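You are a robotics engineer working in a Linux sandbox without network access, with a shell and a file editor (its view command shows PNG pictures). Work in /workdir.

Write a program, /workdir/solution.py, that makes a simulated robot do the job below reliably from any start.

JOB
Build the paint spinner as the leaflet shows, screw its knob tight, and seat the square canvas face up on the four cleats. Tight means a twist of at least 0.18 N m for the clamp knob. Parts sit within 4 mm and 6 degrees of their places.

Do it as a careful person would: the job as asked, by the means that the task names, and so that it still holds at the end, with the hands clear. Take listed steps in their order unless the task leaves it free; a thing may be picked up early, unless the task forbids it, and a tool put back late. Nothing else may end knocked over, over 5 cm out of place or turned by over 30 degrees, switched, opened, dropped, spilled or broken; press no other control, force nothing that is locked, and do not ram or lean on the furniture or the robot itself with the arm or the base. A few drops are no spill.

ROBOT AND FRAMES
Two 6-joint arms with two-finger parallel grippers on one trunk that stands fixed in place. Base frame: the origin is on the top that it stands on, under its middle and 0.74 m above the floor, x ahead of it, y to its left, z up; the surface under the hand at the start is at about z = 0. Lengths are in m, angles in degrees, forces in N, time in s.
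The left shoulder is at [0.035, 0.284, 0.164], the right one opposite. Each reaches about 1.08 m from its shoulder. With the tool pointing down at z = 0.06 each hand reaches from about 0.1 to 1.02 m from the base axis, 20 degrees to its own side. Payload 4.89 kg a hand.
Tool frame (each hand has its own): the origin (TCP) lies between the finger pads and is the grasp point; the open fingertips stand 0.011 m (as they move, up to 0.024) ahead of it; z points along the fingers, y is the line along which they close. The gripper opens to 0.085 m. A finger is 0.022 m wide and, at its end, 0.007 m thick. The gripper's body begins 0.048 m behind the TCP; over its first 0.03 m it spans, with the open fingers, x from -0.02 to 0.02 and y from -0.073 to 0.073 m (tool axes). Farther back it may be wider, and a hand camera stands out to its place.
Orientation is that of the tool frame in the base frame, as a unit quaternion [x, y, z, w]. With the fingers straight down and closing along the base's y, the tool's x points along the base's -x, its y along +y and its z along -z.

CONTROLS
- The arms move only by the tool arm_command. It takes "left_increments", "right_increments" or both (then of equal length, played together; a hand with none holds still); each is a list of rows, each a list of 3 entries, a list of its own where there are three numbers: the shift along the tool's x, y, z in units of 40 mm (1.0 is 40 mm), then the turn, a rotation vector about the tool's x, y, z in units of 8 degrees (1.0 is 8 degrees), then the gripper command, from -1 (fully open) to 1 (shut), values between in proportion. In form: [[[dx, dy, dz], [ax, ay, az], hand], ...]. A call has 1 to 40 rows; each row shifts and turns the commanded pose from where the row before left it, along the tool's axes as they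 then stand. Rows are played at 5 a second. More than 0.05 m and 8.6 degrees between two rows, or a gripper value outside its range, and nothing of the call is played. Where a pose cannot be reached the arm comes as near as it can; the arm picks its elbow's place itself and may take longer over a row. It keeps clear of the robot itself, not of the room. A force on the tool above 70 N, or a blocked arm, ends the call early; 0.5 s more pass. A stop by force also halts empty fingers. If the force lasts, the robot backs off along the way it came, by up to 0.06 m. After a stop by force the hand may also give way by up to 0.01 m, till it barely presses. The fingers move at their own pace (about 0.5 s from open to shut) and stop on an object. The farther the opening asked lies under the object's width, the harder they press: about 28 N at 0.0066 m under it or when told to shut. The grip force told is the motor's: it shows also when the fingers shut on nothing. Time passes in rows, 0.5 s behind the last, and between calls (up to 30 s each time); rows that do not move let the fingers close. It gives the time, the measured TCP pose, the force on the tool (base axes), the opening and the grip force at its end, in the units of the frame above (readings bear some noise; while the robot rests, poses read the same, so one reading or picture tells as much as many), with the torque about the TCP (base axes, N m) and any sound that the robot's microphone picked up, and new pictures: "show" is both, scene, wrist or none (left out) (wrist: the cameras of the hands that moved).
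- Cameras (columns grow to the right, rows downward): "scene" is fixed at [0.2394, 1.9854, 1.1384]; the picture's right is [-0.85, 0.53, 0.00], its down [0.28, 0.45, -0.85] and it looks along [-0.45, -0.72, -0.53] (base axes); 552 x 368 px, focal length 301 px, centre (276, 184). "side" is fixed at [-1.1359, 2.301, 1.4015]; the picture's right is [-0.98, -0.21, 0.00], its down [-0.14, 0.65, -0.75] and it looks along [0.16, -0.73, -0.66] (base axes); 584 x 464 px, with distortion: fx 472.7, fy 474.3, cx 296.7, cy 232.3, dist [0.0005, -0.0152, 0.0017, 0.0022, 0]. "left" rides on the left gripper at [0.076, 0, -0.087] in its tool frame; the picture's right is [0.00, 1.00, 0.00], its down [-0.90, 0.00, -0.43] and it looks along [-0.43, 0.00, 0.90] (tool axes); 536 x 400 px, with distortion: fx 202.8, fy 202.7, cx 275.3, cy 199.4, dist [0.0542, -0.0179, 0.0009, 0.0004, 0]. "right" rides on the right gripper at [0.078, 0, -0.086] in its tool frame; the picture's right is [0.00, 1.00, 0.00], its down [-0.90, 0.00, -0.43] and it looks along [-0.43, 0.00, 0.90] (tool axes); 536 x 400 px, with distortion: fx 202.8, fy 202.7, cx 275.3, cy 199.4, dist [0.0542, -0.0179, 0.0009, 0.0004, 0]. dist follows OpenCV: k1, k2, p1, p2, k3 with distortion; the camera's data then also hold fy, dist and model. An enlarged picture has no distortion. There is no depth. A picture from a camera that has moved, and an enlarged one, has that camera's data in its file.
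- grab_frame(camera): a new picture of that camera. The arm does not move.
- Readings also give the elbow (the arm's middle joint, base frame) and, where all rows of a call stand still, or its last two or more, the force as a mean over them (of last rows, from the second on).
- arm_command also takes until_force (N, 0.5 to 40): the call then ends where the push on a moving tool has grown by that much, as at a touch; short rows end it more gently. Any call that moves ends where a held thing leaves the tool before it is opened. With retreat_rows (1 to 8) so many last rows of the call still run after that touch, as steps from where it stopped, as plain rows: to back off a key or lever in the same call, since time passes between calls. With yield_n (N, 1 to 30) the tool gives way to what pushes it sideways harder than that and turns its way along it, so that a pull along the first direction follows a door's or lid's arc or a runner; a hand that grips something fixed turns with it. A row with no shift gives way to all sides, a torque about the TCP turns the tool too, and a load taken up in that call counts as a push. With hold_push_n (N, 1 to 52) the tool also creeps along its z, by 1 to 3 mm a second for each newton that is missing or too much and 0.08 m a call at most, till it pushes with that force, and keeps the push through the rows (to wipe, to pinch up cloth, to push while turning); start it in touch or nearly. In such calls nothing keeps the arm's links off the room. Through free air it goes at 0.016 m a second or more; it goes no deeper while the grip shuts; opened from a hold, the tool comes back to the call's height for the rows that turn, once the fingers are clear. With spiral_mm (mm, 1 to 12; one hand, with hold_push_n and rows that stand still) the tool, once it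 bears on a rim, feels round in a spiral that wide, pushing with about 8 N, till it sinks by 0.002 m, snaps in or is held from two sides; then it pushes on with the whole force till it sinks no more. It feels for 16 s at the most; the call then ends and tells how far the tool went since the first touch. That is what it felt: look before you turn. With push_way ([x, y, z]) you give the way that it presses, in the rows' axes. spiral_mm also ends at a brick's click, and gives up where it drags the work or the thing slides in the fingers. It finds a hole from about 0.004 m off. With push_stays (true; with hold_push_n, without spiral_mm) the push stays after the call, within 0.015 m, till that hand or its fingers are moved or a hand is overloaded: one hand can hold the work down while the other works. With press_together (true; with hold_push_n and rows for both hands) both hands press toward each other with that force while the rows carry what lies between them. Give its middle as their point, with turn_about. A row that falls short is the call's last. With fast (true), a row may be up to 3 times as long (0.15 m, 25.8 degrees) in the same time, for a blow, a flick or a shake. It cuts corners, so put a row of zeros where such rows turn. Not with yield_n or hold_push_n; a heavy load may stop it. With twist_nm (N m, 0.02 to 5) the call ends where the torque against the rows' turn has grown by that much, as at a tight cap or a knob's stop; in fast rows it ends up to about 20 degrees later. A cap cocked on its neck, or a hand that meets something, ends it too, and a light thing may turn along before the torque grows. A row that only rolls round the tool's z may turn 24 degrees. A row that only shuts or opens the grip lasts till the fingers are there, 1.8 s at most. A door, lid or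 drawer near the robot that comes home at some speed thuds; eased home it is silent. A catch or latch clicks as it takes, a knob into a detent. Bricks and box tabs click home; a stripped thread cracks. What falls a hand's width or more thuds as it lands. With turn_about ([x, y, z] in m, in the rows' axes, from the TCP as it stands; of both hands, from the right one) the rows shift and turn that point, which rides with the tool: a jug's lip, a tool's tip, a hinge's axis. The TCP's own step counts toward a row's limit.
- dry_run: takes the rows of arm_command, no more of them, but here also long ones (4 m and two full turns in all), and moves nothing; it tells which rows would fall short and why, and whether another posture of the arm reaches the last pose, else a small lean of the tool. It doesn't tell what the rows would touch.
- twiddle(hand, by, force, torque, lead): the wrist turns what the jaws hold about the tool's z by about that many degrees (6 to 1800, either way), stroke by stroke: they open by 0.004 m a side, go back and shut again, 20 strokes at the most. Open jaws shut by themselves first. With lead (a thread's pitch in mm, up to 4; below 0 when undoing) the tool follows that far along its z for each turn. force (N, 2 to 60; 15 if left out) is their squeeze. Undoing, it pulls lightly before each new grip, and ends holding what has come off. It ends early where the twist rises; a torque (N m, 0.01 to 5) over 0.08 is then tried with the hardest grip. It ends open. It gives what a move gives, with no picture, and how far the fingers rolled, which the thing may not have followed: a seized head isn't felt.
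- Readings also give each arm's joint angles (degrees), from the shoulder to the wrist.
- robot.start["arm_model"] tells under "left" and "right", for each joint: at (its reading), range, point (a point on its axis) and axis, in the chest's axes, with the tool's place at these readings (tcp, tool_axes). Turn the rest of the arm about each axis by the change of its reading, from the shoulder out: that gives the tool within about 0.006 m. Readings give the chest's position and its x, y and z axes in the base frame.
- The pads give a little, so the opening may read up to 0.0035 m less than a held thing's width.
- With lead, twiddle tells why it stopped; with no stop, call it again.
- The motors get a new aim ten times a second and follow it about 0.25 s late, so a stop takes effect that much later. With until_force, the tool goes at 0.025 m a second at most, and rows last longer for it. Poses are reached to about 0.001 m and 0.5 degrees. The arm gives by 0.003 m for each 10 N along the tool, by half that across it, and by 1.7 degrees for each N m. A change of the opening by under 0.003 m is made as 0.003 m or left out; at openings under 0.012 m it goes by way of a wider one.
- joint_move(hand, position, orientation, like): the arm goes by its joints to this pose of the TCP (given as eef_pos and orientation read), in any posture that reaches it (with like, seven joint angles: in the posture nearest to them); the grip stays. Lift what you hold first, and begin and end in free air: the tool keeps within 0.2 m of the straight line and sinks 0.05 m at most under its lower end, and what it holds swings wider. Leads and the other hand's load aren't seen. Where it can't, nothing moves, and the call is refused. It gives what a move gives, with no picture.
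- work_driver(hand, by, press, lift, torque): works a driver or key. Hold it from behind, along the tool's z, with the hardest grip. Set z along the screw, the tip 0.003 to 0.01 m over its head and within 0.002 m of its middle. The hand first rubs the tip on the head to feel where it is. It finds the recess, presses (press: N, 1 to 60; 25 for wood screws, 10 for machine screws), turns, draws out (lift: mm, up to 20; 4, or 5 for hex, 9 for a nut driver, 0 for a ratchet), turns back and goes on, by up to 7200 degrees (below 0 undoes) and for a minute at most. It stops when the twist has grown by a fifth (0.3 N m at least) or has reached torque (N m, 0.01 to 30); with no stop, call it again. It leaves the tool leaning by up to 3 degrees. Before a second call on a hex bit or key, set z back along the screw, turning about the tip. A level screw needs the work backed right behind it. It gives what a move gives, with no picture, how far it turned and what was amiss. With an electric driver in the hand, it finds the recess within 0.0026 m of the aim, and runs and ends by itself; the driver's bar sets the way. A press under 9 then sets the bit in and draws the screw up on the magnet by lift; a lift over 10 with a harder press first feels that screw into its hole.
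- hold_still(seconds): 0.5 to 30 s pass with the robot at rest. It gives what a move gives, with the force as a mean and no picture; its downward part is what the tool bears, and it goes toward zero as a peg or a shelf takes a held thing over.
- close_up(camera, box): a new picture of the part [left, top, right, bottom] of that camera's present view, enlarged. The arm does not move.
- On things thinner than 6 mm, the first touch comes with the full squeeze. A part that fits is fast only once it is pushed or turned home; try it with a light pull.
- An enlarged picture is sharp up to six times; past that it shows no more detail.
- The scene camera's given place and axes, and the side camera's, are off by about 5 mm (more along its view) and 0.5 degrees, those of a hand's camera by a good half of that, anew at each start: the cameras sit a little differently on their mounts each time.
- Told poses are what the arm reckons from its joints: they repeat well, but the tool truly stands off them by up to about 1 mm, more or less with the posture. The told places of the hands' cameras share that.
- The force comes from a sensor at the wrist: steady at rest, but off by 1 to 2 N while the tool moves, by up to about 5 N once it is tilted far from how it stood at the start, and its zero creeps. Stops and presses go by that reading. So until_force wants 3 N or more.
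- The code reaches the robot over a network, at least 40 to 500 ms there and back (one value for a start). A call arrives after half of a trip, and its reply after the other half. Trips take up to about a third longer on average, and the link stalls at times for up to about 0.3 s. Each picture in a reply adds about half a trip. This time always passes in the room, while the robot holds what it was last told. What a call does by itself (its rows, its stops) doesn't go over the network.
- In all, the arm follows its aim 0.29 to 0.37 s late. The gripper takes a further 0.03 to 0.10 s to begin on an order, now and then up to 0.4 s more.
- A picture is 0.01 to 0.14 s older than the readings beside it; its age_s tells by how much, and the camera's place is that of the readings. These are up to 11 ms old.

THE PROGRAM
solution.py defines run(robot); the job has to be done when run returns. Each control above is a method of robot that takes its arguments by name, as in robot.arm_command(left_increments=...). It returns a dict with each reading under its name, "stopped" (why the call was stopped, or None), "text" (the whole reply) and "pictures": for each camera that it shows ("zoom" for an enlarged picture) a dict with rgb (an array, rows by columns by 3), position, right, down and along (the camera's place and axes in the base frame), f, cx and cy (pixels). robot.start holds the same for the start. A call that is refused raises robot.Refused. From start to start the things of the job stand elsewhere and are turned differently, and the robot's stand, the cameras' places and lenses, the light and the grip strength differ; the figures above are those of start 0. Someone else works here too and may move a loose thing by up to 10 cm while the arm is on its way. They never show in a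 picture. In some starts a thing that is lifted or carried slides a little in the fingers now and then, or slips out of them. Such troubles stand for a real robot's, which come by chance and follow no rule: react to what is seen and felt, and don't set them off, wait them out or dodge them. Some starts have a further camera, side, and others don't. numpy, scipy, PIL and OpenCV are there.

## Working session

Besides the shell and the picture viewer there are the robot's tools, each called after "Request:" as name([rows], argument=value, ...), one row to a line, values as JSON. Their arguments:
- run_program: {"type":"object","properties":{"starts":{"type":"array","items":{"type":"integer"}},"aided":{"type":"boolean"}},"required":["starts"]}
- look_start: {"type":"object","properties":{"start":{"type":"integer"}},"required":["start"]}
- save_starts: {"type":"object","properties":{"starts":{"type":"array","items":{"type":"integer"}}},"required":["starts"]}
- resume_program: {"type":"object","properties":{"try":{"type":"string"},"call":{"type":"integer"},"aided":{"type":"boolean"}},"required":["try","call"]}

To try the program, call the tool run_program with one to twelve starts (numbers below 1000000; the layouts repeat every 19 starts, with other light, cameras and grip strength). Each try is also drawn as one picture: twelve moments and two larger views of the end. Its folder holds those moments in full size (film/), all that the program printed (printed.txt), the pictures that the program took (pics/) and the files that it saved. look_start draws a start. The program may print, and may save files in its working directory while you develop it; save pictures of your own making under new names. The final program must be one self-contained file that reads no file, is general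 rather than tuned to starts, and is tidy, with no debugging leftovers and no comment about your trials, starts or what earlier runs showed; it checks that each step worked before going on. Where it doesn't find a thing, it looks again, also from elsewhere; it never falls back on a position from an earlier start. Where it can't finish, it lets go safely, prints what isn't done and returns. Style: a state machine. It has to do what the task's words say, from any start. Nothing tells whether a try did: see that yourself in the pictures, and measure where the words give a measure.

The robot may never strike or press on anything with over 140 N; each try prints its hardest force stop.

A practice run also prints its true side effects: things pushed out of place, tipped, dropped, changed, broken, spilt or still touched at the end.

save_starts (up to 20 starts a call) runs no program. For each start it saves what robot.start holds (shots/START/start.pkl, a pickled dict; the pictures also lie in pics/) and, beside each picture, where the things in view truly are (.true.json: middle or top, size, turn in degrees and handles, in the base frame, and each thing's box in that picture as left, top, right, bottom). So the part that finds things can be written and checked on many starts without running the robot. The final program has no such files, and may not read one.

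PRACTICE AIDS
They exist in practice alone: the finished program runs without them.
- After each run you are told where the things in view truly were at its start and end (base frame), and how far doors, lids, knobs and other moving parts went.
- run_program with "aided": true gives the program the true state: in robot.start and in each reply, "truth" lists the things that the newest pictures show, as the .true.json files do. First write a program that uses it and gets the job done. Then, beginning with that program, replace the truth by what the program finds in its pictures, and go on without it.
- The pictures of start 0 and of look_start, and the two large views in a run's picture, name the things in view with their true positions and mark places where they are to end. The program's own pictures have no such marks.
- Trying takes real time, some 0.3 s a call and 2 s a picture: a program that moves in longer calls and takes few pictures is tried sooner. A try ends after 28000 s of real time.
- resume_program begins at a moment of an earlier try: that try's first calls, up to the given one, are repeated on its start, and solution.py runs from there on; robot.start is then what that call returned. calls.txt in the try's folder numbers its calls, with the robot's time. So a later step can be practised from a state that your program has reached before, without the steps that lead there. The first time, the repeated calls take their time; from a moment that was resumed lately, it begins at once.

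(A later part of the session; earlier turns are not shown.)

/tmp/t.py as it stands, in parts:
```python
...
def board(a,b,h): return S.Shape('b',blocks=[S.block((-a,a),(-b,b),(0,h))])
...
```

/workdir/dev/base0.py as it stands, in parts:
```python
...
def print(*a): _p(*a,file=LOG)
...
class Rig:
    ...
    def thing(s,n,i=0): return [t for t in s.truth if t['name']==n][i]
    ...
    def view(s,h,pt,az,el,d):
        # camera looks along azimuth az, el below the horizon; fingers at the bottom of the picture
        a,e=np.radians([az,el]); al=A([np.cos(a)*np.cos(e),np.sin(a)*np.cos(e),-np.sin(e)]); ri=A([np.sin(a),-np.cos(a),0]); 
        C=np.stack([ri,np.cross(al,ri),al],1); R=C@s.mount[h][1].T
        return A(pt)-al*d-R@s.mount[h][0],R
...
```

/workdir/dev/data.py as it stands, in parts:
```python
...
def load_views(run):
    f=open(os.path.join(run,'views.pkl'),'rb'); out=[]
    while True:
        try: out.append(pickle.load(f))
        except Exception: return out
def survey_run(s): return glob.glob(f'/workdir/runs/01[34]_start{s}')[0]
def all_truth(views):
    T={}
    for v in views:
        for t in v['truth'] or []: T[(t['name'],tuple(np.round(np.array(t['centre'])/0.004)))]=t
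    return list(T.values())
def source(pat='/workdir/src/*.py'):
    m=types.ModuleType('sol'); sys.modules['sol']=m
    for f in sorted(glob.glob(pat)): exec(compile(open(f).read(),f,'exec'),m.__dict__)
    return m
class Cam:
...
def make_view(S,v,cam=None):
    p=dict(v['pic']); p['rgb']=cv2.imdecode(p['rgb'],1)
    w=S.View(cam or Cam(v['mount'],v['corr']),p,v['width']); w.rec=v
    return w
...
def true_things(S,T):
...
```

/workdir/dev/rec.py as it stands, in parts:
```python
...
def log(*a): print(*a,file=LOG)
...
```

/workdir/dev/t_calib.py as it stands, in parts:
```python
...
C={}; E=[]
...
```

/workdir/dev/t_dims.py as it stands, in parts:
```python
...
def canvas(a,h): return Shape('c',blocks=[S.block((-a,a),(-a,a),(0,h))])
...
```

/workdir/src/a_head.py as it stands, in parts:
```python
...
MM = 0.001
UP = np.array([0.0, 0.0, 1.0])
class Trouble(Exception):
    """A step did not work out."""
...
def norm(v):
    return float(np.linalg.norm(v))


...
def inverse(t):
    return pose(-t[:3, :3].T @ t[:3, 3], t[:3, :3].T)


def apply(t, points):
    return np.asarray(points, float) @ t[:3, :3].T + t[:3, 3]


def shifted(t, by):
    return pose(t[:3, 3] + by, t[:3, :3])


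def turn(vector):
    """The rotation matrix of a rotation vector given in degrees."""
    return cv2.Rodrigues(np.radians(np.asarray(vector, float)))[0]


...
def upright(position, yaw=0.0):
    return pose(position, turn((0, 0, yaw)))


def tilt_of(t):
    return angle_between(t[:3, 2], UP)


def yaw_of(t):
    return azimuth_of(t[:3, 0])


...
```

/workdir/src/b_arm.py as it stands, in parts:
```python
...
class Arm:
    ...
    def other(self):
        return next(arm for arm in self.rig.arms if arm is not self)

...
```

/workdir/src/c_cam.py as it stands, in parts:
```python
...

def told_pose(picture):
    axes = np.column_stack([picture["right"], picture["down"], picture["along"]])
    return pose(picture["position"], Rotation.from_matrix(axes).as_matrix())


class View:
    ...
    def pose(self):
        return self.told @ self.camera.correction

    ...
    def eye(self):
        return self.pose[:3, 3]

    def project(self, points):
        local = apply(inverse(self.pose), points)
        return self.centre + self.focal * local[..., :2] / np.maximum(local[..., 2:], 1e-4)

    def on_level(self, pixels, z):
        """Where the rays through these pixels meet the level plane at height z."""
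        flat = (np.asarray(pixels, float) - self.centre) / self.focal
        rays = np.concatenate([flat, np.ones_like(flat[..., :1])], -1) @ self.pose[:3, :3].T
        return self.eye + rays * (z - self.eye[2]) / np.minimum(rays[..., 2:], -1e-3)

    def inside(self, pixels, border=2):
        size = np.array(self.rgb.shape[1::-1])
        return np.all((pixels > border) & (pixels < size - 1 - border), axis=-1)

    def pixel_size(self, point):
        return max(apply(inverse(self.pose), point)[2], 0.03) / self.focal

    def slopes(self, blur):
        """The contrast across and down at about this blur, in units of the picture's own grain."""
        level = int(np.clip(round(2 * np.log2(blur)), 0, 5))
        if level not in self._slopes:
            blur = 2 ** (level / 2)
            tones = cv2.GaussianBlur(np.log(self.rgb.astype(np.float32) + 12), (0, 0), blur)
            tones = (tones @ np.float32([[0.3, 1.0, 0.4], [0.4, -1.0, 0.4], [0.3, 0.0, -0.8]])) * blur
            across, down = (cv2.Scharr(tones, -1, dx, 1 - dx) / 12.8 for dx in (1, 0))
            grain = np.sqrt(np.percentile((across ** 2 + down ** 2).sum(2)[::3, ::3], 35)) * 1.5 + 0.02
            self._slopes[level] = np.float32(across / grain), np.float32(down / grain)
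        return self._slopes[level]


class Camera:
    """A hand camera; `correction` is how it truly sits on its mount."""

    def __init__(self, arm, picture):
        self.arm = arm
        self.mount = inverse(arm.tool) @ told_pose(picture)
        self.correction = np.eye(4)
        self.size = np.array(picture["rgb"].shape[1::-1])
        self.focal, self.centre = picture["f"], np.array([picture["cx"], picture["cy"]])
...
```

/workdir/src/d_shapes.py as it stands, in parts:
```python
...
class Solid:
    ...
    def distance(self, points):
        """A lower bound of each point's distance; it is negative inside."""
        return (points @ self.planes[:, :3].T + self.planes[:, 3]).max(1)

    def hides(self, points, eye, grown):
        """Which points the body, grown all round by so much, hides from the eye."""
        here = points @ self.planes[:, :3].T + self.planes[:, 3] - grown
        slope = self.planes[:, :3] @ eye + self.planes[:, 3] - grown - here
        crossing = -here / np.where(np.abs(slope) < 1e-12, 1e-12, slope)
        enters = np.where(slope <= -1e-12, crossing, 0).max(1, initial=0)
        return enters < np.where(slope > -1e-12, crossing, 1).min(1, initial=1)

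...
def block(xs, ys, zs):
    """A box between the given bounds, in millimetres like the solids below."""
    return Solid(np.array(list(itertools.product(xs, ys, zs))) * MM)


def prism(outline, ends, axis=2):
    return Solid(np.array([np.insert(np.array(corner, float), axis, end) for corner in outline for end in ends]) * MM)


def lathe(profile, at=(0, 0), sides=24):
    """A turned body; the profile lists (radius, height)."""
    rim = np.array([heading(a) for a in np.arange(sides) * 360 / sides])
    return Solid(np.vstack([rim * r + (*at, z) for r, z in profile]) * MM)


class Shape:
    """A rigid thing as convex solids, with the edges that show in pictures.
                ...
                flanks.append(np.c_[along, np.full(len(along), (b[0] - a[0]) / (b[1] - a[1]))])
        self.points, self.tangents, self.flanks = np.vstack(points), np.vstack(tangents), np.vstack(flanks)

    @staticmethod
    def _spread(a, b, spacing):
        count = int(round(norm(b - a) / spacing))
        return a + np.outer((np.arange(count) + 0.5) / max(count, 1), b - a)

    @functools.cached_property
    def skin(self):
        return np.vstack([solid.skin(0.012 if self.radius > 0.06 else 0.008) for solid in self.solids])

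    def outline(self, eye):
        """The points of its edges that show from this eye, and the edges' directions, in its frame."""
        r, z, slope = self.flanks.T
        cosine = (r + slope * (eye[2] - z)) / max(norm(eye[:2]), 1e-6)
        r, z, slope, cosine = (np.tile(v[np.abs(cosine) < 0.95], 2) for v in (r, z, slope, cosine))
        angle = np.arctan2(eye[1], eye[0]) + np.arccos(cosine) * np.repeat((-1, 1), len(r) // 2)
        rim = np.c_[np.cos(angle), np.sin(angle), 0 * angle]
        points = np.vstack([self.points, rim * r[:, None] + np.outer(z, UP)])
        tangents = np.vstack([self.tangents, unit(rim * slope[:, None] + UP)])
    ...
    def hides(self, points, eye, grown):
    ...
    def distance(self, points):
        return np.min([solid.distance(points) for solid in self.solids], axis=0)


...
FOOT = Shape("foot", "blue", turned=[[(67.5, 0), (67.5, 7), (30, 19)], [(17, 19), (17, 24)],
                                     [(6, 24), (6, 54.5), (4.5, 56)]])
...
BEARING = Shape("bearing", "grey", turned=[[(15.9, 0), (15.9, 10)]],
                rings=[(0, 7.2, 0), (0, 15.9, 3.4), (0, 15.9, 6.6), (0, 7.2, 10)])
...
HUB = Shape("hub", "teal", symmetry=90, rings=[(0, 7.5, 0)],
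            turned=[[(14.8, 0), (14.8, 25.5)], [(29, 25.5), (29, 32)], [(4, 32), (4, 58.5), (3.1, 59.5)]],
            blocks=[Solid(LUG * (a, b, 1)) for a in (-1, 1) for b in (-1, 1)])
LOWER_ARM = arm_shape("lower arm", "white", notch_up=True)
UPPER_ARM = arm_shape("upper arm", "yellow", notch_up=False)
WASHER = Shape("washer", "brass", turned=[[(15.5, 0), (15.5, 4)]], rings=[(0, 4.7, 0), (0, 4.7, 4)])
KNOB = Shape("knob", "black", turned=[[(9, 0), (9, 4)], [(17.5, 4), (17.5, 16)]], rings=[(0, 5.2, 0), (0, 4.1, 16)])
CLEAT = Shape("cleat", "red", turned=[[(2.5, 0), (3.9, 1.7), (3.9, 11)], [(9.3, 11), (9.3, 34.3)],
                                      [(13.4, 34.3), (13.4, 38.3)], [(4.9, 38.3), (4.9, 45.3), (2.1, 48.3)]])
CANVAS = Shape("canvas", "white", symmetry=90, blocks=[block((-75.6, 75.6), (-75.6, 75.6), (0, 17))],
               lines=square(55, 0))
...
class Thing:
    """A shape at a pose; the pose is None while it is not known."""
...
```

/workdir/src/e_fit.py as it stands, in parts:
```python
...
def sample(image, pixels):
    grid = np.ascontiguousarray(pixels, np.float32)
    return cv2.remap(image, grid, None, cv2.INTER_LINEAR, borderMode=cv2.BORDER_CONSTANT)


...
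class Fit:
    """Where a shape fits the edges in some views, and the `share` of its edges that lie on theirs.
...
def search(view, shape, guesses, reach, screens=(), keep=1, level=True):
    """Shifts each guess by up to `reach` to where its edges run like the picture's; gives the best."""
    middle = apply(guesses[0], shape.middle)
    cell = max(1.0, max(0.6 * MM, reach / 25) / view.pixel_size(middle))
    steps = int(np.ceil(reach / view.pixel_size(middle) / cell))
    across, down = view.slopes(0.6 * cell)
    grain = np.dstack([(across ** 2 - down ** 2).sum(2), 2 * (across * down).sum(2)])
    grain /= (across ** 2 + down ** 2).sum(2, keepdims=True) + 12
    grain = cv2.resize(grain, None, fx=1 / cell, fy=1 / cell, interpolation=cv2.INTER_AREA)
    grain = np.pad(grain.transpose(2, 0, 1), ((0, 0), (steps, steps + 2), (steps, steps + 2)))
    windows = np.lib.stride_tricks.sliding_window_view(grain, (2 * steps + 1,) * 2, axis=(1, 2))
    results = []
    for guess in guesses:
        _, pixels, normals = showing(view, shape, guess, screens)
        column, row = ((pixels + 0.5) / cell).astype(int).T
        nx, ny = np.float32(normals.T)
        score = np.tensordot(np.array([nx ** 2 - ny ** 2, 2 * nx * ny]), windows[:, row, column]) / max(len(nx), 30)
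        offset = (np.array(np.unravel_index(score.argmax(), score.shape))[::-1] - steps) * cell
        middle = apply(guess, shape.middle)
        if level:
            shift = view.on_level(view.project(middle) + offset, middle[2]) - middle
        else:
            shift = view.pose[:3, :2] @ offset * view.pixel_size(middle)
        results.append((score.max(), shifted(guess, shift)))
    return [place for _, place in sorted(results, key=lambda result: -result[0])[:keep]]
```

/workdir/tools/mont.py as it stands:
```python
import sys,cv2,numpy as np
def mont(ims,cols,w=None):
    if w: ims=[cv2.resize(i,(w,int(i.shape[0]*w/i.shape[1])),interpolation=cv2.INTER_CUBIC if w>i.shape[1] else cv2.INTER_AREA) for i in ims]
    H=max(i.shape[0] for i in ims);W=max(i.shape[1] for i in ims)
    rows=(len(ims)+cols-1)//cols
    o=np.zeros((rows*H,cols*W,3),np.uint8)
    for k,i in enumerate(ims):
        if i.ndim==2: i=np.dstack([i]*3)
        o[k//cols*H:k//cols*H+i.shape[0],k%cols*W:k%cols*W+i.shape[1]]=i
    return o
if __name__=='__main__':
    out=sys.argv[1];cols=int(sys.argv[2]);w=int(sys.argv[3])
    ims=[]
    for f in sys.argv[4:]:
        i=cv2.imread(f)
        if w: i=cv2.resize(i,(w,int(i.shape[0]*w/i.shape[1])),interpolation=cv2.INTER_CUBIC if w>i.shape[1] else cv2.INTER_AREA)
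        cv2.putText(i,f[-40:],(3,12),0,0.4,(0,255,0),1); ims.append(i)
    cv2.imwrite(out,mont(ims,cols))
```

View /tmp/m.png

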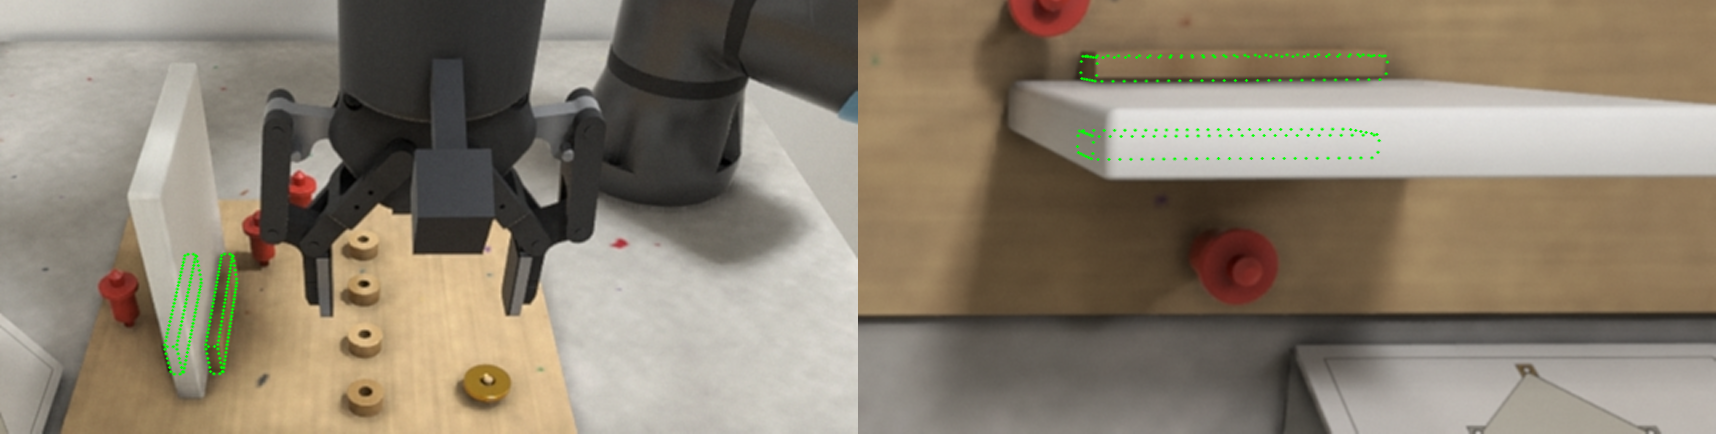

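```bash
cd /workdir && python3 - <<'E'
s=open('src/d_shapes.py').read()
s=s.replace('''MAST = ''','''BOARD_SIZE = np.array([330, 820, 9]) * MM
WASHER_STAND = np.array([-110, -180, 17]) * MM
BOARD = Shape("board", blocks=[block((-165, 165), (-410, 410), (0, 9))],
              bulk=[lathe([(12.5, 9), (12.5, 21)], (-30, y), 8) for y in (-170, -225, -280, -335)]
              + [lathe([(6, 9), (6, 34)], (-100, 290), 8), lathe([(11, 9), (11, 17), (3, 28)], (-110, -180), 8)]
              + [block((x, x + 8), (-300, -200), (9, 34)) for x in (67.5, 94.5)])
LEAFLETS = Shape("leaflets", bulk=[prism([(168, 0), (168, 8), (345, 270), (385, 270), (385, 0)], (-275, 760), axis=1)])
ROOM = Shape("room", bulk=[block((-450, 400), (-800, 900), (-500, 0)), block((375, 900), (-1500, 1500), (0, 1500)),
                           block((-1200, 900), (-1300, -745), (0, 1500))])
MAST = ''',1)
open('src/d_shapes.py','w').write(s)
s=open('src/c_cam.py').read()
a=s.index('    def slopes'); b=s.index('class Camera')
s=s[:a]+'''    def slopes(self, blur):
        level = int(np.clip(round(2 * np.log2(blur)), 0, 5))
        if level not in self._slopes:
            self._slopes[level] = contrast(self.rgb, 2 ** (level / 2))
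        return self._slopes[level]

    @functools.cached_property
    def hsv(self):
        hsv = cv2.cvtColor(cv2.GaussianBlur(np.float32(self.rgb) / 255, (0, 0), 0.9), cv2.COLOR_RGB2HSV)
        hsv[..., 0] = (hsv[..., 0] + 60) % 360 - 60
        return hsv

    def mask(self, colour):
        low, high = np.float32(COLOURS[colour]).T
        return cv2.inRange(self.hsv, low, high) // 255


'''+s[b:]
s=s.replace('''def told_pose''','''ANY_HUE = (-60, 300)
COLOURS = {                         # ranges of hue, saturation and value
    "red": ((-20, 18), (0.47, 1), (0.1, 1)), "teal": ((135, 196), (0.2, 1), (0.08, 1)),
    "blue": ((198, 228), (0.16, 0.7), (0.1, 0.65)), "yellow": ((39, 62), (0.6, 1), (0.3, 1)),
    "wood": ((24, 43), (0.29, 0.6), (0.2, 1)), "brass": ((33, 65), (0.27, 1), (0.12, 1)),
    "white": (ANY_HUE, (0, 0.28), (0.4, 1)), "grey": (ANY_HUE, (0, 0.3), (0.2, 1)),
    "black": (ANY_HUE, (0, 0.36), (0, 0.58))}


def contrast(rgb, blur):
    """How brightness and colour change across and down a picture, in units of its own grain."""
    tones = cv2.GaussianBlur(np.log(np.float32(rgb) + 12), (0, 0), blur)
    tones = cv2.transform(tones, blur * np.array([[0.3, 0.4, 0.3], [1, -1, 0], [0.4, 0.4, -0.8]]))
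    across, down = (cv2.Scharr(tones, -1, dx, 1 - dx) / 12.8 for dx in (1, 0))
    grain = float(1.5 * np.sqrt(np.percentile((across[::3, ::3] ** 2 + down[::3, ::3] ** 2).sum(2), 35)) + 0.02)
    return across / grain, down / grain


def edge_directions(across, down):
    """Cosine and sine of twice each edge's direction; they fade where there is no edge."""
    doubled = np.dstack([(across ** 2 - down ** 2).sum(2), 2 * (across * down).sum(2)])
    return doubled / ((across ** 2 + down ** 2).sum(2, keepdims=True) + 12)


def told_pose''',1)
open('src/c_cam.py','w').write(s)
s=open('src/e_fit.py').read()
a=s.index('    across, down = view.slopes(0.6'); b=s.index('    results = []')
s=s[:a]+'''    runs = cv2.resize(edge_directions(*view.slopes(0.6 * cell)), None, None, 1 / cell, 1 / cell, cv2.INTER_AREA)
    runs = np.pad(runs.transpose(2, 0, 1), ((0, 0), (steps, steps + 2), (steps, steps + 2)))
    windows = np.lib.stride_tricks.sliding_window_view(runs, (2 * steps + 1,) * 2, axis=(1, 2))
'''+s[b:]
s+='''

def silhouette(view, thing):
    mask = np.zeros(view.rgb.shape[:2], np.uint8)
    for solid in thing.shape.solids:
        pixels = np.clip(view.project(apply(thing.pose, solid.corners)), -5000, 5000)
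        cv2.fillConvexPoly(mask, cv2.convexHull(np.int32(pixels.round())), 1)
    return mask


def colour_share(view, thing, screens=()):
    """How much of what should show of a thing has its colour."""
    area = silhouette(view, thing)
    for screen in (view.fingers, *screens):
        area[silhouette(view, screen) > 0] = 0
    return (area & view.mask(thing.shape.colour)).sum() / max(area.sum(), 1)
'''
open('src/e_fit.py','w').write(s)
E
cat > src/f_scene.py <<'E'


# ------------------------------------------------------------------------------------ finding things

def level_grid(xs, ys, cell, z):
    x, y = np.meshgrid(np.arange(*xs, cell), np.arange(*ys, cell))
    return np.dstack([x, y, np.full_like(x, z)])


def ring_hints(view):
    """Places where a disc of about the size of the bearing, washer and knob has a hole."""
    cell, height = 1.25 * MM, 0.018
    rows, columns = view.rgb.shape[:2]
    seen = view.on_level([(0, 0), (columns, 0), (0, rows), (columns, rows)], height)
    low, high = np.maximum(seen.min(0), view.eye - 0.4), np.minimum(seen.max(0), view.eye + 0.4)
    grid = level_grid((low[0], high[0]), (low[1], high[1]), cell, height)
    level = cv2.remap(view.rgb, np.float32(view.project(grid)), None, cv2.INTER_LINEAR, borderMode=cv2.BORDER_REPLICATE)
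    runs = edge_directions(*contrast(level, 1.0))
    u, v = np.meshgrid(*[np.arange(-18, 19)] * 2)
    score = 1.0
    for radius, spread in ((16.3, 1.8), (5.5, 2.2)):
        band = np.exp(-((np.hypot(u, v) * cell / MM - radius) / spread) ** 2)
        kernel = band / band.sum() * np.exp(2j * np.arctan2(v, u))
        match = cv2.filter2D(runs[..., 0], -1, kernel.real) + cv2.filter2D(runs[..., 1], -1, kernel.imag)
        score = score * np.maximum(match, 0) ** (2 / 3 if radius > 10 else 1 / 3)
    peaks = (score == cv2.dilate(score, np.ones((21, 21)))) & (score > 0.2)
    return [(place, 0.0) for place in grid[peaks][np.argsort(-score[peaks])[:6]]]


def blob_hints(view, shape, mask):
    """Places and headings of the patches of a mask that are big enough to be this shape."""
    count, labels, stats, _ = cv2.connectedComponentsWithStats(cv2.morphologyEx(mask, cv2.MORPH_OPEN, np.ones((3, 3))))
    hints = []
    for label in np.flatnonzero(stats[1:, cv2.CC_STAT_AREA] > 60) + 1:
        places = view.on_level(np.argwhere(labels == label)[:, ::-1], 0.03 if shape.height > 0.03 else 0.018)
        area = len(places) * view.pixel_size(places.mean(0)) ** 2
        if 0.2 < area / min(4 * shape.radius * shape.height, 2.5 * shape.radius ** 2):
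            middle, sides, angle = cv2.minAreaRect(np.float32(places[:, :2]))
            hints.append((np.r_[middle, places[0, 2]], angle + 90 * (sides[0] < sides[1])))
    return hints


def bright_strips(view):
    """A mask of what is white, narrow, and brighter than what lies beside it."""
    blue = cv2.GaussianBlur(np.float32(view.rgb[..., 2]), (0, 0), 1)
    size = int(0.045 / view.pixel_size(view.on_level(view.centre, 0)))
    strips = (blue > 1.17 * cv2.morphologyEx(blue, cv2.MORPH_OPEN, np.ones((size, size)))) & (view.hsv[..., 2] > 0.6)
    return strips * view.mask("white")


def ways_to_lie(shape, yaw, near_edge):
    """The orientations in which a part can rest, the usual ones first."""
    def around(tilt, spins=(0,), step=10):
        return [turn((0, 0, a)) @ turn((0, tilt, 0)) @ turn((0, 0, b)) for a in range(0, 360, step) for b in spins]

    def along(*rolls):
        return [turn((0, 0, yaw + d)) @ turn((roll, 0, 0)) for roll in rolls for d in np.arange(-3, 3.1, 0.75)]

    usual = [turn((0, 0, a)) for a in np.arange(0, shape.symmetry or 1, 7.5)]
    if shape is CLEAT:
        return [usual + around(80)]
    if shape is HUB:
        return [usual, around(60, (0, 30, 60)), around(90, (0, 30, 60)) + around(140, (0, 45))]
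    if shape in (LOWER_ARM, UPPER_ARM):
        return [along(0, 180), along(-90, 90)]
    if shape is FOOT:
        return [usual]
    leaning = around(16, step=45) + around(27, step=30)
    return [usual + [turn((180, 0, 0))] * (shape is KNOB) + leaning * near_edge]


class Scene:
    """What is known of the things on the table."""

    def __init__(self):
        self.board, self.leaflets, self.room = (Thing(shape) for shape in (BOARD, LEAFLETS, ROOM))
        self.mast = Thing(MAST, np.eye(4))
        self.parts = [Thing(shape) for shape in (FOOT, BEARING, HUB, LOWER_ARM, UPPER_ARM, WASHER, KNOB,
                                                 CLEAT, CLEAT, CLEAT, CLEAT, CANVAS)]
        self.foot, self.bearing, self.hub, self.lower, self.upper, self.washer, self.knob = self.parts[:7]
        self.cleats, self.canvas = self.parts[7:11], self.parts[11]

    def find_board(self, views):
        grid = level_grid((0.0, 0.8), (-0.8, 0.8), 2.5 * MM, BOARD_SIZE[2])
        wood = np.uint8(sum(sample(view.mask("wood"), view.project(grid)) for view in views) > 0)
        wood = cv2.morphologyEx(cv2.morphologyEx(wood, cv2.MORPH_CLOSE, np.ones((3, 3))), cv2.MORPH_OPEN, np.ones((9, 9)))
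        best = (0, None)
        for yaw in np.arange(-20, 20.1, 1.0):
            outline = apply(upright((0, 0, 0), yaw), BOARD.solids[0].corners)[:, :2] / (2.5 * MM) + 200
            kernel = cv2.fillConvexPoly(np.zeros((401, 401), np.float32), cv2.convexHull(np.int32(outline.round())), 1)
            cover = cv2.filter2D(np.float32(wood), -1, kernel / kernel.sum(), borderType=cv2.BORDER_CONSTANT)
            if cover.max() > best[0]:
                best = cover.max(), upright(grid[cover > cover.max() - 0.002].mean(0) * (1, 1, 0), yaw)
        if best[0] < 0.6:
            raise Trouble("the board was not found")
        fit = Fit(views, BOARD, best[1], (0.02, 0.02, 0, 0, 0, 3), reach=12 * MM)
        self.board.pose = self.leaflets.pose = fit.pose
        self.room.pose = upright(fit.pose[:3, 3])

    def off_board(self, points):
        """How far each point lies outside the board's outline; it is negative inside."""
        return (np.abs(apply(inverse(self.board.pose), points)[..., :2]) - BOARD_SIZE[:2] / 2).max(-1)

    def resting(self, shape, rotation, middle):
        """The pose of a part with its middle over this point, let down onto board or table."""
        place = pose(middle - rotation @ shape.middle, rotation)
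        corners = apply(place, shape.corners)
        ground = BOARD_SIZE[2] * (self.off_board(corners) < 0)
        if shape is WASHER and norm((apply(self.board.pose, WASHER_STAND) - middle)[:2]) < 0.012:
            ground = WASHER_STAND[2]
        return shifted(place, UP * (ground - corners[:, 2]).max())

    def open_to_view(self, view, point):
        pixel = view.project(point)
        return (view.inside(pixel, 12) and self.room.distance([point - 0.06 * UP])[0] < 0
                and not self.leaflets.hides([point * (1, 1, 0)], view.eye)[0])

    def examine(self, view, shape, place, yaw, reach, screens=()):
        """How well the shape, resting near this place, explains the view, and its pose there."""
        best = (0.0, None)
        for rotations in ways_to_lie(shape, yaw, bool(abs(self.off_board(place)) < 0.022)):
            guesses = []
            for rotation in rotations:
                height = apply(self.resting(shape, rotation, place), shape.middle)[2]
                guesses.append(self.resting(shape, rotation, view.on_level(view.project(place), height)))
            for guess in search(view, shape, guesses, reach, screens, keep=3):
                loose = 1.0 if 1 < tilt_of(guess) < 179 else 0.1
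                fit = Fit([view], shape, guess, (0.003, 0.003, 0.002 * loose, 4 * loose, 4 * loose, 6), screens)
                merit = fit.share * min(1.0, colour_share(view, Thing(shape, fit.pose), screens) / 0.55)
                if merit > best[0]:
                    best = merit, fit.pose
            if best[0] > SURE:
                break
        return best

    def sightings(self, view, shape):
        """The merits and poses of whatever looks like this shape in a wide view."""
        if shape in RINGS:
            hints = view.rings
        else:
            hints = blob_hints(view, shape, bright_strips(view) if shape is LOWER_ARM else view.mask(shape.colour))
        found = []
        for place, yaw in hints:
            if self.open_to_view(view, place):
                reach = 0.006 if shape in RINGS else 0.6 * shape.radius
                screens = [self.canvas] if self.canvas.pose is not None else []
                found.append(self.examine(view, shape, place, yaw, reach, screens))
        return [sighting for sighting in found if sighting[0] > LIKELY]


RINGS = (BEARING, WASHER, KNOB)
SURE, LIKELY = 0.68, 0.2
E
python3 - <<'E'
s=open('/workdir/src/c_cam.py').read()
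s=s.replace('''    def mask(self''','''    @functools.cached_property
    def rings(self):
        return ring_hints(self)

    def mask(self''')
open('/workdir/src/c_cam.py','w').write(s)
E
cat > dev/t_find.py <<'E'
import sys,time,pickle; sys.path.insert(0,'/workdir/dev')
from data import *
from multiprocessing import Pool
S=source(); C=pickle.load(open('/workdir/dev/corr.pkl','rb')); cv2.setNumThreads(1)
def one(s):
    R=load_views(survey_run(s)); T=all_truth(R); TT=true_things(S,T); B=[t for t in T if t['name']=='spinner board'][0]
    V=[make_view(S,r,Cam(r['mount'],C[s,r['hand']])) for r in R if r['tag']=='survey']; t0=time.time()
    sc=S.Scene(); sc.find_board(V); eb=np.r_[(sc.board.pose[:2,3]-B['centre'][:2])*1e3,S.yaw_of(sc.board.pose)-B['yaw']-90]; tb=time.time()-t0
    sc.canvas.pose=[t for t in TT if t.shape is S.CANVAS][0].pose
    out=[]
    for sh in (S.FOOT,S.BEARING,S.HUB,S.LOWER_ARM,S.UPPER_ARM,S.WASHER,S.KNOB,S.CLEAT):
        t0=time.time(); F=[(m,p,i) for i,v in enumerate(V) for m,p in sc.sightings(v,sh)]; tr=[t for t in TT if t.shape is sh]
        good=lambda t,p: np.linalg.norm(S.apply(p,sh.middle)-t.middle)<0.008 and abs(S.tilt_of(p)-t.truth['tilt'])<20
        for t in tr: out.append((sh.name,'T',max([m for m,p,i in F if good(t,p)],default=0),s,t.truth['centre'],time.time()-t0))
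        for m,p,i in F:
            if not any(good(t,p) for t in tr):
                n=min(TT,key=lambda t:np.linalg.norm(t.middle-S.apply(p,sh.middle))); d=np.linalg.norm(n.middle-S.apply(p,sh.middle))
                out.append((sh.name,'F',m,s,(i,n.name if d<.05 else '-',int(d*1e3),int(S.tilt_of(p))),0))
    return eb,tb,out
with Pool(2) as P: RR=P.map(one,range(19))
print('board',abs(np.array([r[0] for r in RR])).max(0),RR[0][1]); O=[o for r in RR for o in r[2]]
for n in dict.fromkeys(o[0] for o in O):
    t=sorted([o for o in O if o[0]==n and o[1]=='T'],key=lambda o:o[2]); f=sorted([o for o in O if o[0]==n and o[1]=='F'],key=lambda o:-o[2])
    print(n,'med %.2f'%t[len(t)//2][2],'t %.1f'%np.mean([o[5] for o in t]),'low',[(round(float(o[2]),2),o[3]) for o in t[:4]],'\n    false',len(f),[(round(float(o[2]),2),o[3],o[4]) for o in f[:5]])
E
export OMP_NUM_THREADS=1 OPENBLAS_NUM_THREADS=1; time python3 dev/t_find.py
```

```text
board [1.0568 1.9803 0.35  ] 1.4916901588439941
foot med 0.85 t 0.2 low [(0.71, 17), (0.71, 10), (0.74, 0), (0.75, 9)] 
    false 1 [(0.23, 4, (2, '-', 245, 0))]
bearing med 0.93 t 2.0 low [(0.75, 11), (0.8, 8), (0.82, 7), (0.86, 16)] 
    false 200 [(0.94, 10, (3, 'bearing', 6, 25)), (0.9, 15, (3, 'bearing', 4, 22)), (0.84, 15, (7, 'washer', 5, 0)), (0.79, 9, (7, 'washer', 5, 0)), (0.77, 4, (3, 'knob', 4, 26))]
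hub med 0.76 t 4.6 low [(0.53, 17), (0.72, 4), (0.72, 16), (0.74, 3)] 
    false 61 [(0.67, 3, (0, 'hub', 3, 137)), (0.51, 17, (6, 'hub', 8, 141)), (0.43, 17, (3, 'hub', 19, 136)), (0.36, 10, (1, '-', 286, 53)), (0.35, 3, (1, '-', 302, 53))]
lower arm med 0.00 t 2.4 low [(0.0, 0), (0.0, 1), (0.0, 2), (0.0, 3)] 
    false 129 [(0.96, 7, (7, '-', 76, 179)), (0.96, 2, (1, 'lower arm', 0, 179)), (0.96, 2, (1, 'lower arm', 0, 179)), (0.96, 5, (1, 'lower arm', 1, 179)), (0.96, 6, (1, 'lower arm', 1, 179))]
upper arm med 0.86 t 0.3 low [(0.71, 16), (0.79, 9), (0.8, 3), (0.82, 17)] 
    false 8 [(0.92, 11, (3, 'upper arm', 0, 179)), (0.92, 2, (0, 'upper arm', 0, 179)), (0.89, 0, (3, 'upper arm', 1, 179)), (0.87, 5, (0, 'upper arm', 1, 179)), (0.58, 16, (7, 'upper arm', 21, 179))]
washer med 0.96 t 1.3 low [(0.92, 11), (0.94, 3), (0.94, 5), (0.95, 10)] 
    false 282 [(0.76, 3, (6, '-', 73, 0)), (0.75, 15, (6, '-', 73, 0)), (0.75, 9, (6, '-', 52, 0)), (0.74, 5, (6, '-', 95, 0)), (0.72, 14, (4, '-', 56, 0))]
knob med 0.92 t 1.9 low [(0.79, 18), (0.83, 9), (0.85, 0), (0.87, 1)] 
    false 113 [(0.82, 6, (2, 'bearing', 3, 0)), (0.82, 12, (6, 'bearing', 4, 0)), (0.81, 17, (2, 'bearing', 3, 0)), (0.8, 17, (6, 'bearing', 3, 0)), (0.78, 12, (2, 'bearing', 4, 0))]
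cleat med 0.80 t 0.9 low [(0.49, 17), (0.52, 10), (0.61, 10), (0.62, 0)] 
    false 0 []
real	2m25.878s
user	4m37.358s
sys	0m1.590s
```

```bash
cd /workdir
python3 - <<'E'
s=open('/workdir/src/f_scene.py').read()
a=s.index('def ways_to_lie'); b=s.index('class Scene')
s=s[:a]+'''def ways_to_lie(shape, yaw, near_edge):
    """Lists of the orientations in which a part can rest, the likeliest list first."""
    def around(tilt, spins=(0,), step=10):
        return [turn((0, 0, a)) @ turn((0, tilt, 0)) @ turn((0, 0, b)) for a in range(0, 360, step) for b in spins]

    def along(*rolls):
        return [turn((0, 0, yaw + d)) @ turn((roll, 0, 0)) for roll in rolls for d in np.arange(-3, 3.1, 0.75)]

    standing = [turn((0, 0, a)) for a in np.arange(0, shape.symmetry or 1, 7.5)]
    if shape is CLEAT:
        return [standing + around(80)] + [around(62) + around(98)] * near_edge
    if shape is HUB:
        return [standing, around(60, (0, 30, 60)), around(90, (0, 30, 60)) + around(140, (0, 45))]
    if shape in (LOWER_ARM, UPPER_ARM):
        return [along(0), along(-90, 90)]
    return [standing] + [around(16, step=45) + around(27, step=30)] * (near_edge and shape is not FOOT)


'''+s[b:]
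a=s.index('    def examine'); 
s=s[:a]+'''    def examine(self, view, shape, place, yaw, reach, screens=()):
        """How well the shape, resting near this place, explains the view, and its pose there."""
        best = (0.0, None)
        for rank, rotations in enumerate(ways_to_lie(shape, yaw, bool(abs(self.off_board(place)) < 0.022))):
            if best[0] > (0.9 if shape in RINGS else 0.62):
                break
            guesses = []
            for rotation in rotations:
                height = apply(self.resting(shape, rotation, place), shape.middle)[2]
                guesses.append(self.resting(shape, rotation, view.on_level(view.project(place), height)))
            for guess in search(view, shape, guesses, reach, screens, keep=3):
                loose = 1.0 if tilt_of(guess) > 1 else 0.1
                fit = Fit([view], shape, guess, (0.003, 0.003, 0.002 * loose, 4 * loose, 4 * loose, 6), screens)
                best = max(best, (0.92 ** rank * merit(view, shape, fit, screens), fit.pose), key=lambda pair: pair[0])
        return best

    def sightings(self, view, shape):
        """The merits and poses of whatever looks like this shape in a wide view."""
        if shape in RINGS:
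            hints = view.rings
        else:
            hints = blob_hints(view, shape, bright_strips(view) if shape is LOWER_ARM else view.mask(shape.colour))
        screens = [part for part in self.known() if part is self.canvas or part in self.seats]
        reach = 0.006 if shape in RINGS else 0.6 * shape.radius
        found = [self.examine(view, shape, place, yaw, reach, screens) for place, yaw in hints
                 if self.open_to_view(view, place, screens)]
        return [sighting for sighting in found if sighting[0] > LIKELY]

    def find_canvas(self, views):
        guess = self.board.pose @ RACK
        best = (LIKELY, None)
        for view in views:
            if view.inside(view.project(apply(guess, CANVAS.middle))):
                fit = Fit([view], CANVAS, search(view, CANVAS, [guess], 0.04)[0], (0.003, 0.003, 0.001, 1, 2, 2))
                best = max(best, (merit(view, CANVAS, fit), fit.pose), key=lambda pair: pair[0])
        self.canvas.pose = best[1]

    def find(self, views, wanted):
        """Gives the wanted parts the poses at which the views show them best, or None."""
        for part in wanted:
            part.pose = None
        if self.canvas in wanted:
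            self.find_canvas(views)
        ranked = []
        for shape in {part.shape for part in wanted} - {CANVAS}:
            found = [(value, Thing(shape, place)) for view in views for value, place in self.sightings(view, shape)]
            for value, thing in found:
                agreeing = [v for v, other in found if other is not thing and norm(other.middle - thing.middle) < 0.012]
                ranked.append((value + 0.5 * max(agreeing + [0.7 * value]), thing))
        for value, thing in sorted(ranked, key=lambda pair: -pair[0]):
            taken = any(part.distance([thing.middle])[0] < 0.004 for part in self.known())
            waiting = [part for part in wanted if part.shape is thing.shape and part.pose is None]
            if waiting and not taken and (thing.shape not in RINGS or value > 0.9):
                waiting[0].pose = thing.pose

    def known(self, *but):
        return [part for part in self.parts if part.pose is not None and part not in but]
'''
s=s.replace('''    def open_to_view(self, view, point):
        pixel = view.project(point)
        return (view.inside(pixel, 12) and self.room.distance([point - 0.06 * UP])[0] < 0
                and not self.leaflets.hides([point * (1, 1, 0)], view.eye)[0])
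''','''    def open_to_view(self, view, point, screens):
        """Whether the point lies over the table, well within the view, and behind nothing."""
        return (view.inside(view.project(point), 12) and self.room.distance([point - 0.06 * UP])[0] < 0
                and not any(screen.hides([point], view.eye, -2 * MM)[0] for screen in screens)
                and not self.leaflets.hides([view.on_level(view.project(point), 0.0)], view.eye)[0])
''').replace('''        self.cleats, self.canvas = self.parts[7:11], self.parts[11]
''','''        self.cleats, self.canvas = self.parts[7:11], self.parts[11]
        self.seats = {}             # the parts that are built in, with their poses in the spinner's frame
''').replace('''def level_grid''','''RINGS = (BEARING, WASHER, KNOB)
LIKELY = 0.38                       # the least merit of a sighting


def level_grid''',1)
open('/workdir/src/f_scene.py','w').write(s)
s=open('/workdir/src/e_fit.py').read()
a=s.index('def colour_share')
s=s[:a]+'''def merit(view, shape, fit, screens=()):
    """How well a fit is borne out (0 to 1): by its edges, its colour, and how much of it shows."""
    area = silhouette(view, Thing(shape, fit.pose))
    for screen in (view.fingers, *screens):
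        area[silhouette(view, screen) > 0] = 0
    coloured = (area & view.mask(shape.colour)).sum() / max(area.sum(), 1)
    shown = fit.count / max(len(shape.outline(apply(inverse(fit.pose), view.eye))[0]), 1)
    return fit.share * min(1.0, coloured / 0.55) * min(1.0, shown / 0.6)
'''
open('/workdir/src/e_fit.py','w').write(s)
s=open('/workdir/src/d_shapes.py').read()
s=s.replace('BOARD = Shape','RACK = pose(np.array([93.5, -250, 85]) * MM, turn((0, -90, 0)))       # how the board\'s rack holds the canvas\nBOARD = Shape',1)
open('/workdir/src/d_shapes.py','w').write(s)
E
cat > dev/t_find.py <<'E'
import sys,time,pickle; sys.path.insert(0,'/workdir/dev')
from data import *
from multiprocessing import Pool
S=source(); C=pickle.load(open('/workdir/dev/corr.pkl','rb')); cv2.setNumThreads(1)
def one(s):
    R=load_views(survey_run(s)); T=all_truth(R); TT=true_things(S,T)
    V=[make_view(S,r,Cam(r['mount'],C[s,r['hand']] if len(sys.argv)<2 else np.eye(4))) for r in R if r['tag']=='survey']; t0=time.time()
    sc=S.Scene(); sc.find_board(V); sc.find(V,sc.parts); out=[]; mx=0
    for p in sc.parts:
        if p.pose is None: out.append((p.name,'MISSING')); continue
        t=min((t for t in TT if t.shape is p.shape),key=lambda t:np.linalg.norm(t.middle-p.middle)); d=np.linalg.norm(t.middle-p.middle); mx=max(mx,d)
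        if d>0.005+0.005*(len(sys.argv)>1) or abs(S.tilt_of(p.pose)-t.truth['tilt'])>8: out.append((p.name,round(d*1e3,1),int(S.tilt_of(p.pose)),t.truth['tilt']))
    return (s,'%.1fs %.1fmm'%(time.time()-t0,mx*1e3),*out),[sc.board.pose]+[p.pose for p in sc.parts]
with Pool(2) as P: RR=P.map(one,range(19))
print(*[r[0] for r in RR])
if len(sys.argv)<2: pickle.dump([r[1] for r in RR],open('/workdir/dev/found.pkl','wb'))
E
export OMP_NUM_THREADS=1 OPENBLAS_NUM_THREADS=1; python3 dev/t_find.py; python3 dev/t_find.py raw
```

```text
(0, '13.0s 1.4mm') (1, '12.7s 0.9mm') (2, '12.8s 2.4mm') (3, '15.7s 1.4mm') (4, '11.3s 1.7mm') (5, '13.5s 2.1mm') (6, '14.1s 3.3mm') (7, '14.8s 7.1mm', ('bearing', np.float64(7.1), 0, 17)) (8, '13.6s 1.8mm') (9, '13.1s 1.1mm') (10, '12.8s 2.3mm') (11, '17.7s 1.5mm') (12, '10.2s 2.0mm') (13, '13.0s 2.4mm') (14, '13.8s 1.2mm') (15, '14.1s 1.4mm') (16, '14.3s 8.1mm', ('lower arm', np.float64(8.1), 82, 0)) (17, '14.5s 1.6mm') (18, '14.1s 1.5mm')
(0, '15.3s 8.5mm') (1, '10.6s 4.5mm') (2, '14.6s 6.9mm') (3, '16.2s 3.7mm') (4, '9.2s 4.4mm') (5, '13.5s 6.7mm') (6, '13.4s 7.1mm') (7, '16.4s 7.3mm', ('bearing', np.float64(7.3), 0, 17)) (8, '15.4s 6.2mm') (9, '11.1s 4.9mm') (10, '12.6s 6.2mm') (11, '16.2s 15.3mm', ('washer', np.float64(15.3), 0, 0)) (12, '12.2s 2.4mm') (13, '12.7s 5.0mm') (14, '12.8s 5.5mm') (15, '15.6s 8.1mm') (16, '12.4s 5.8mm') (17, '12.3s 6.5mm') (18, '12.3s 4.7mm')
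```

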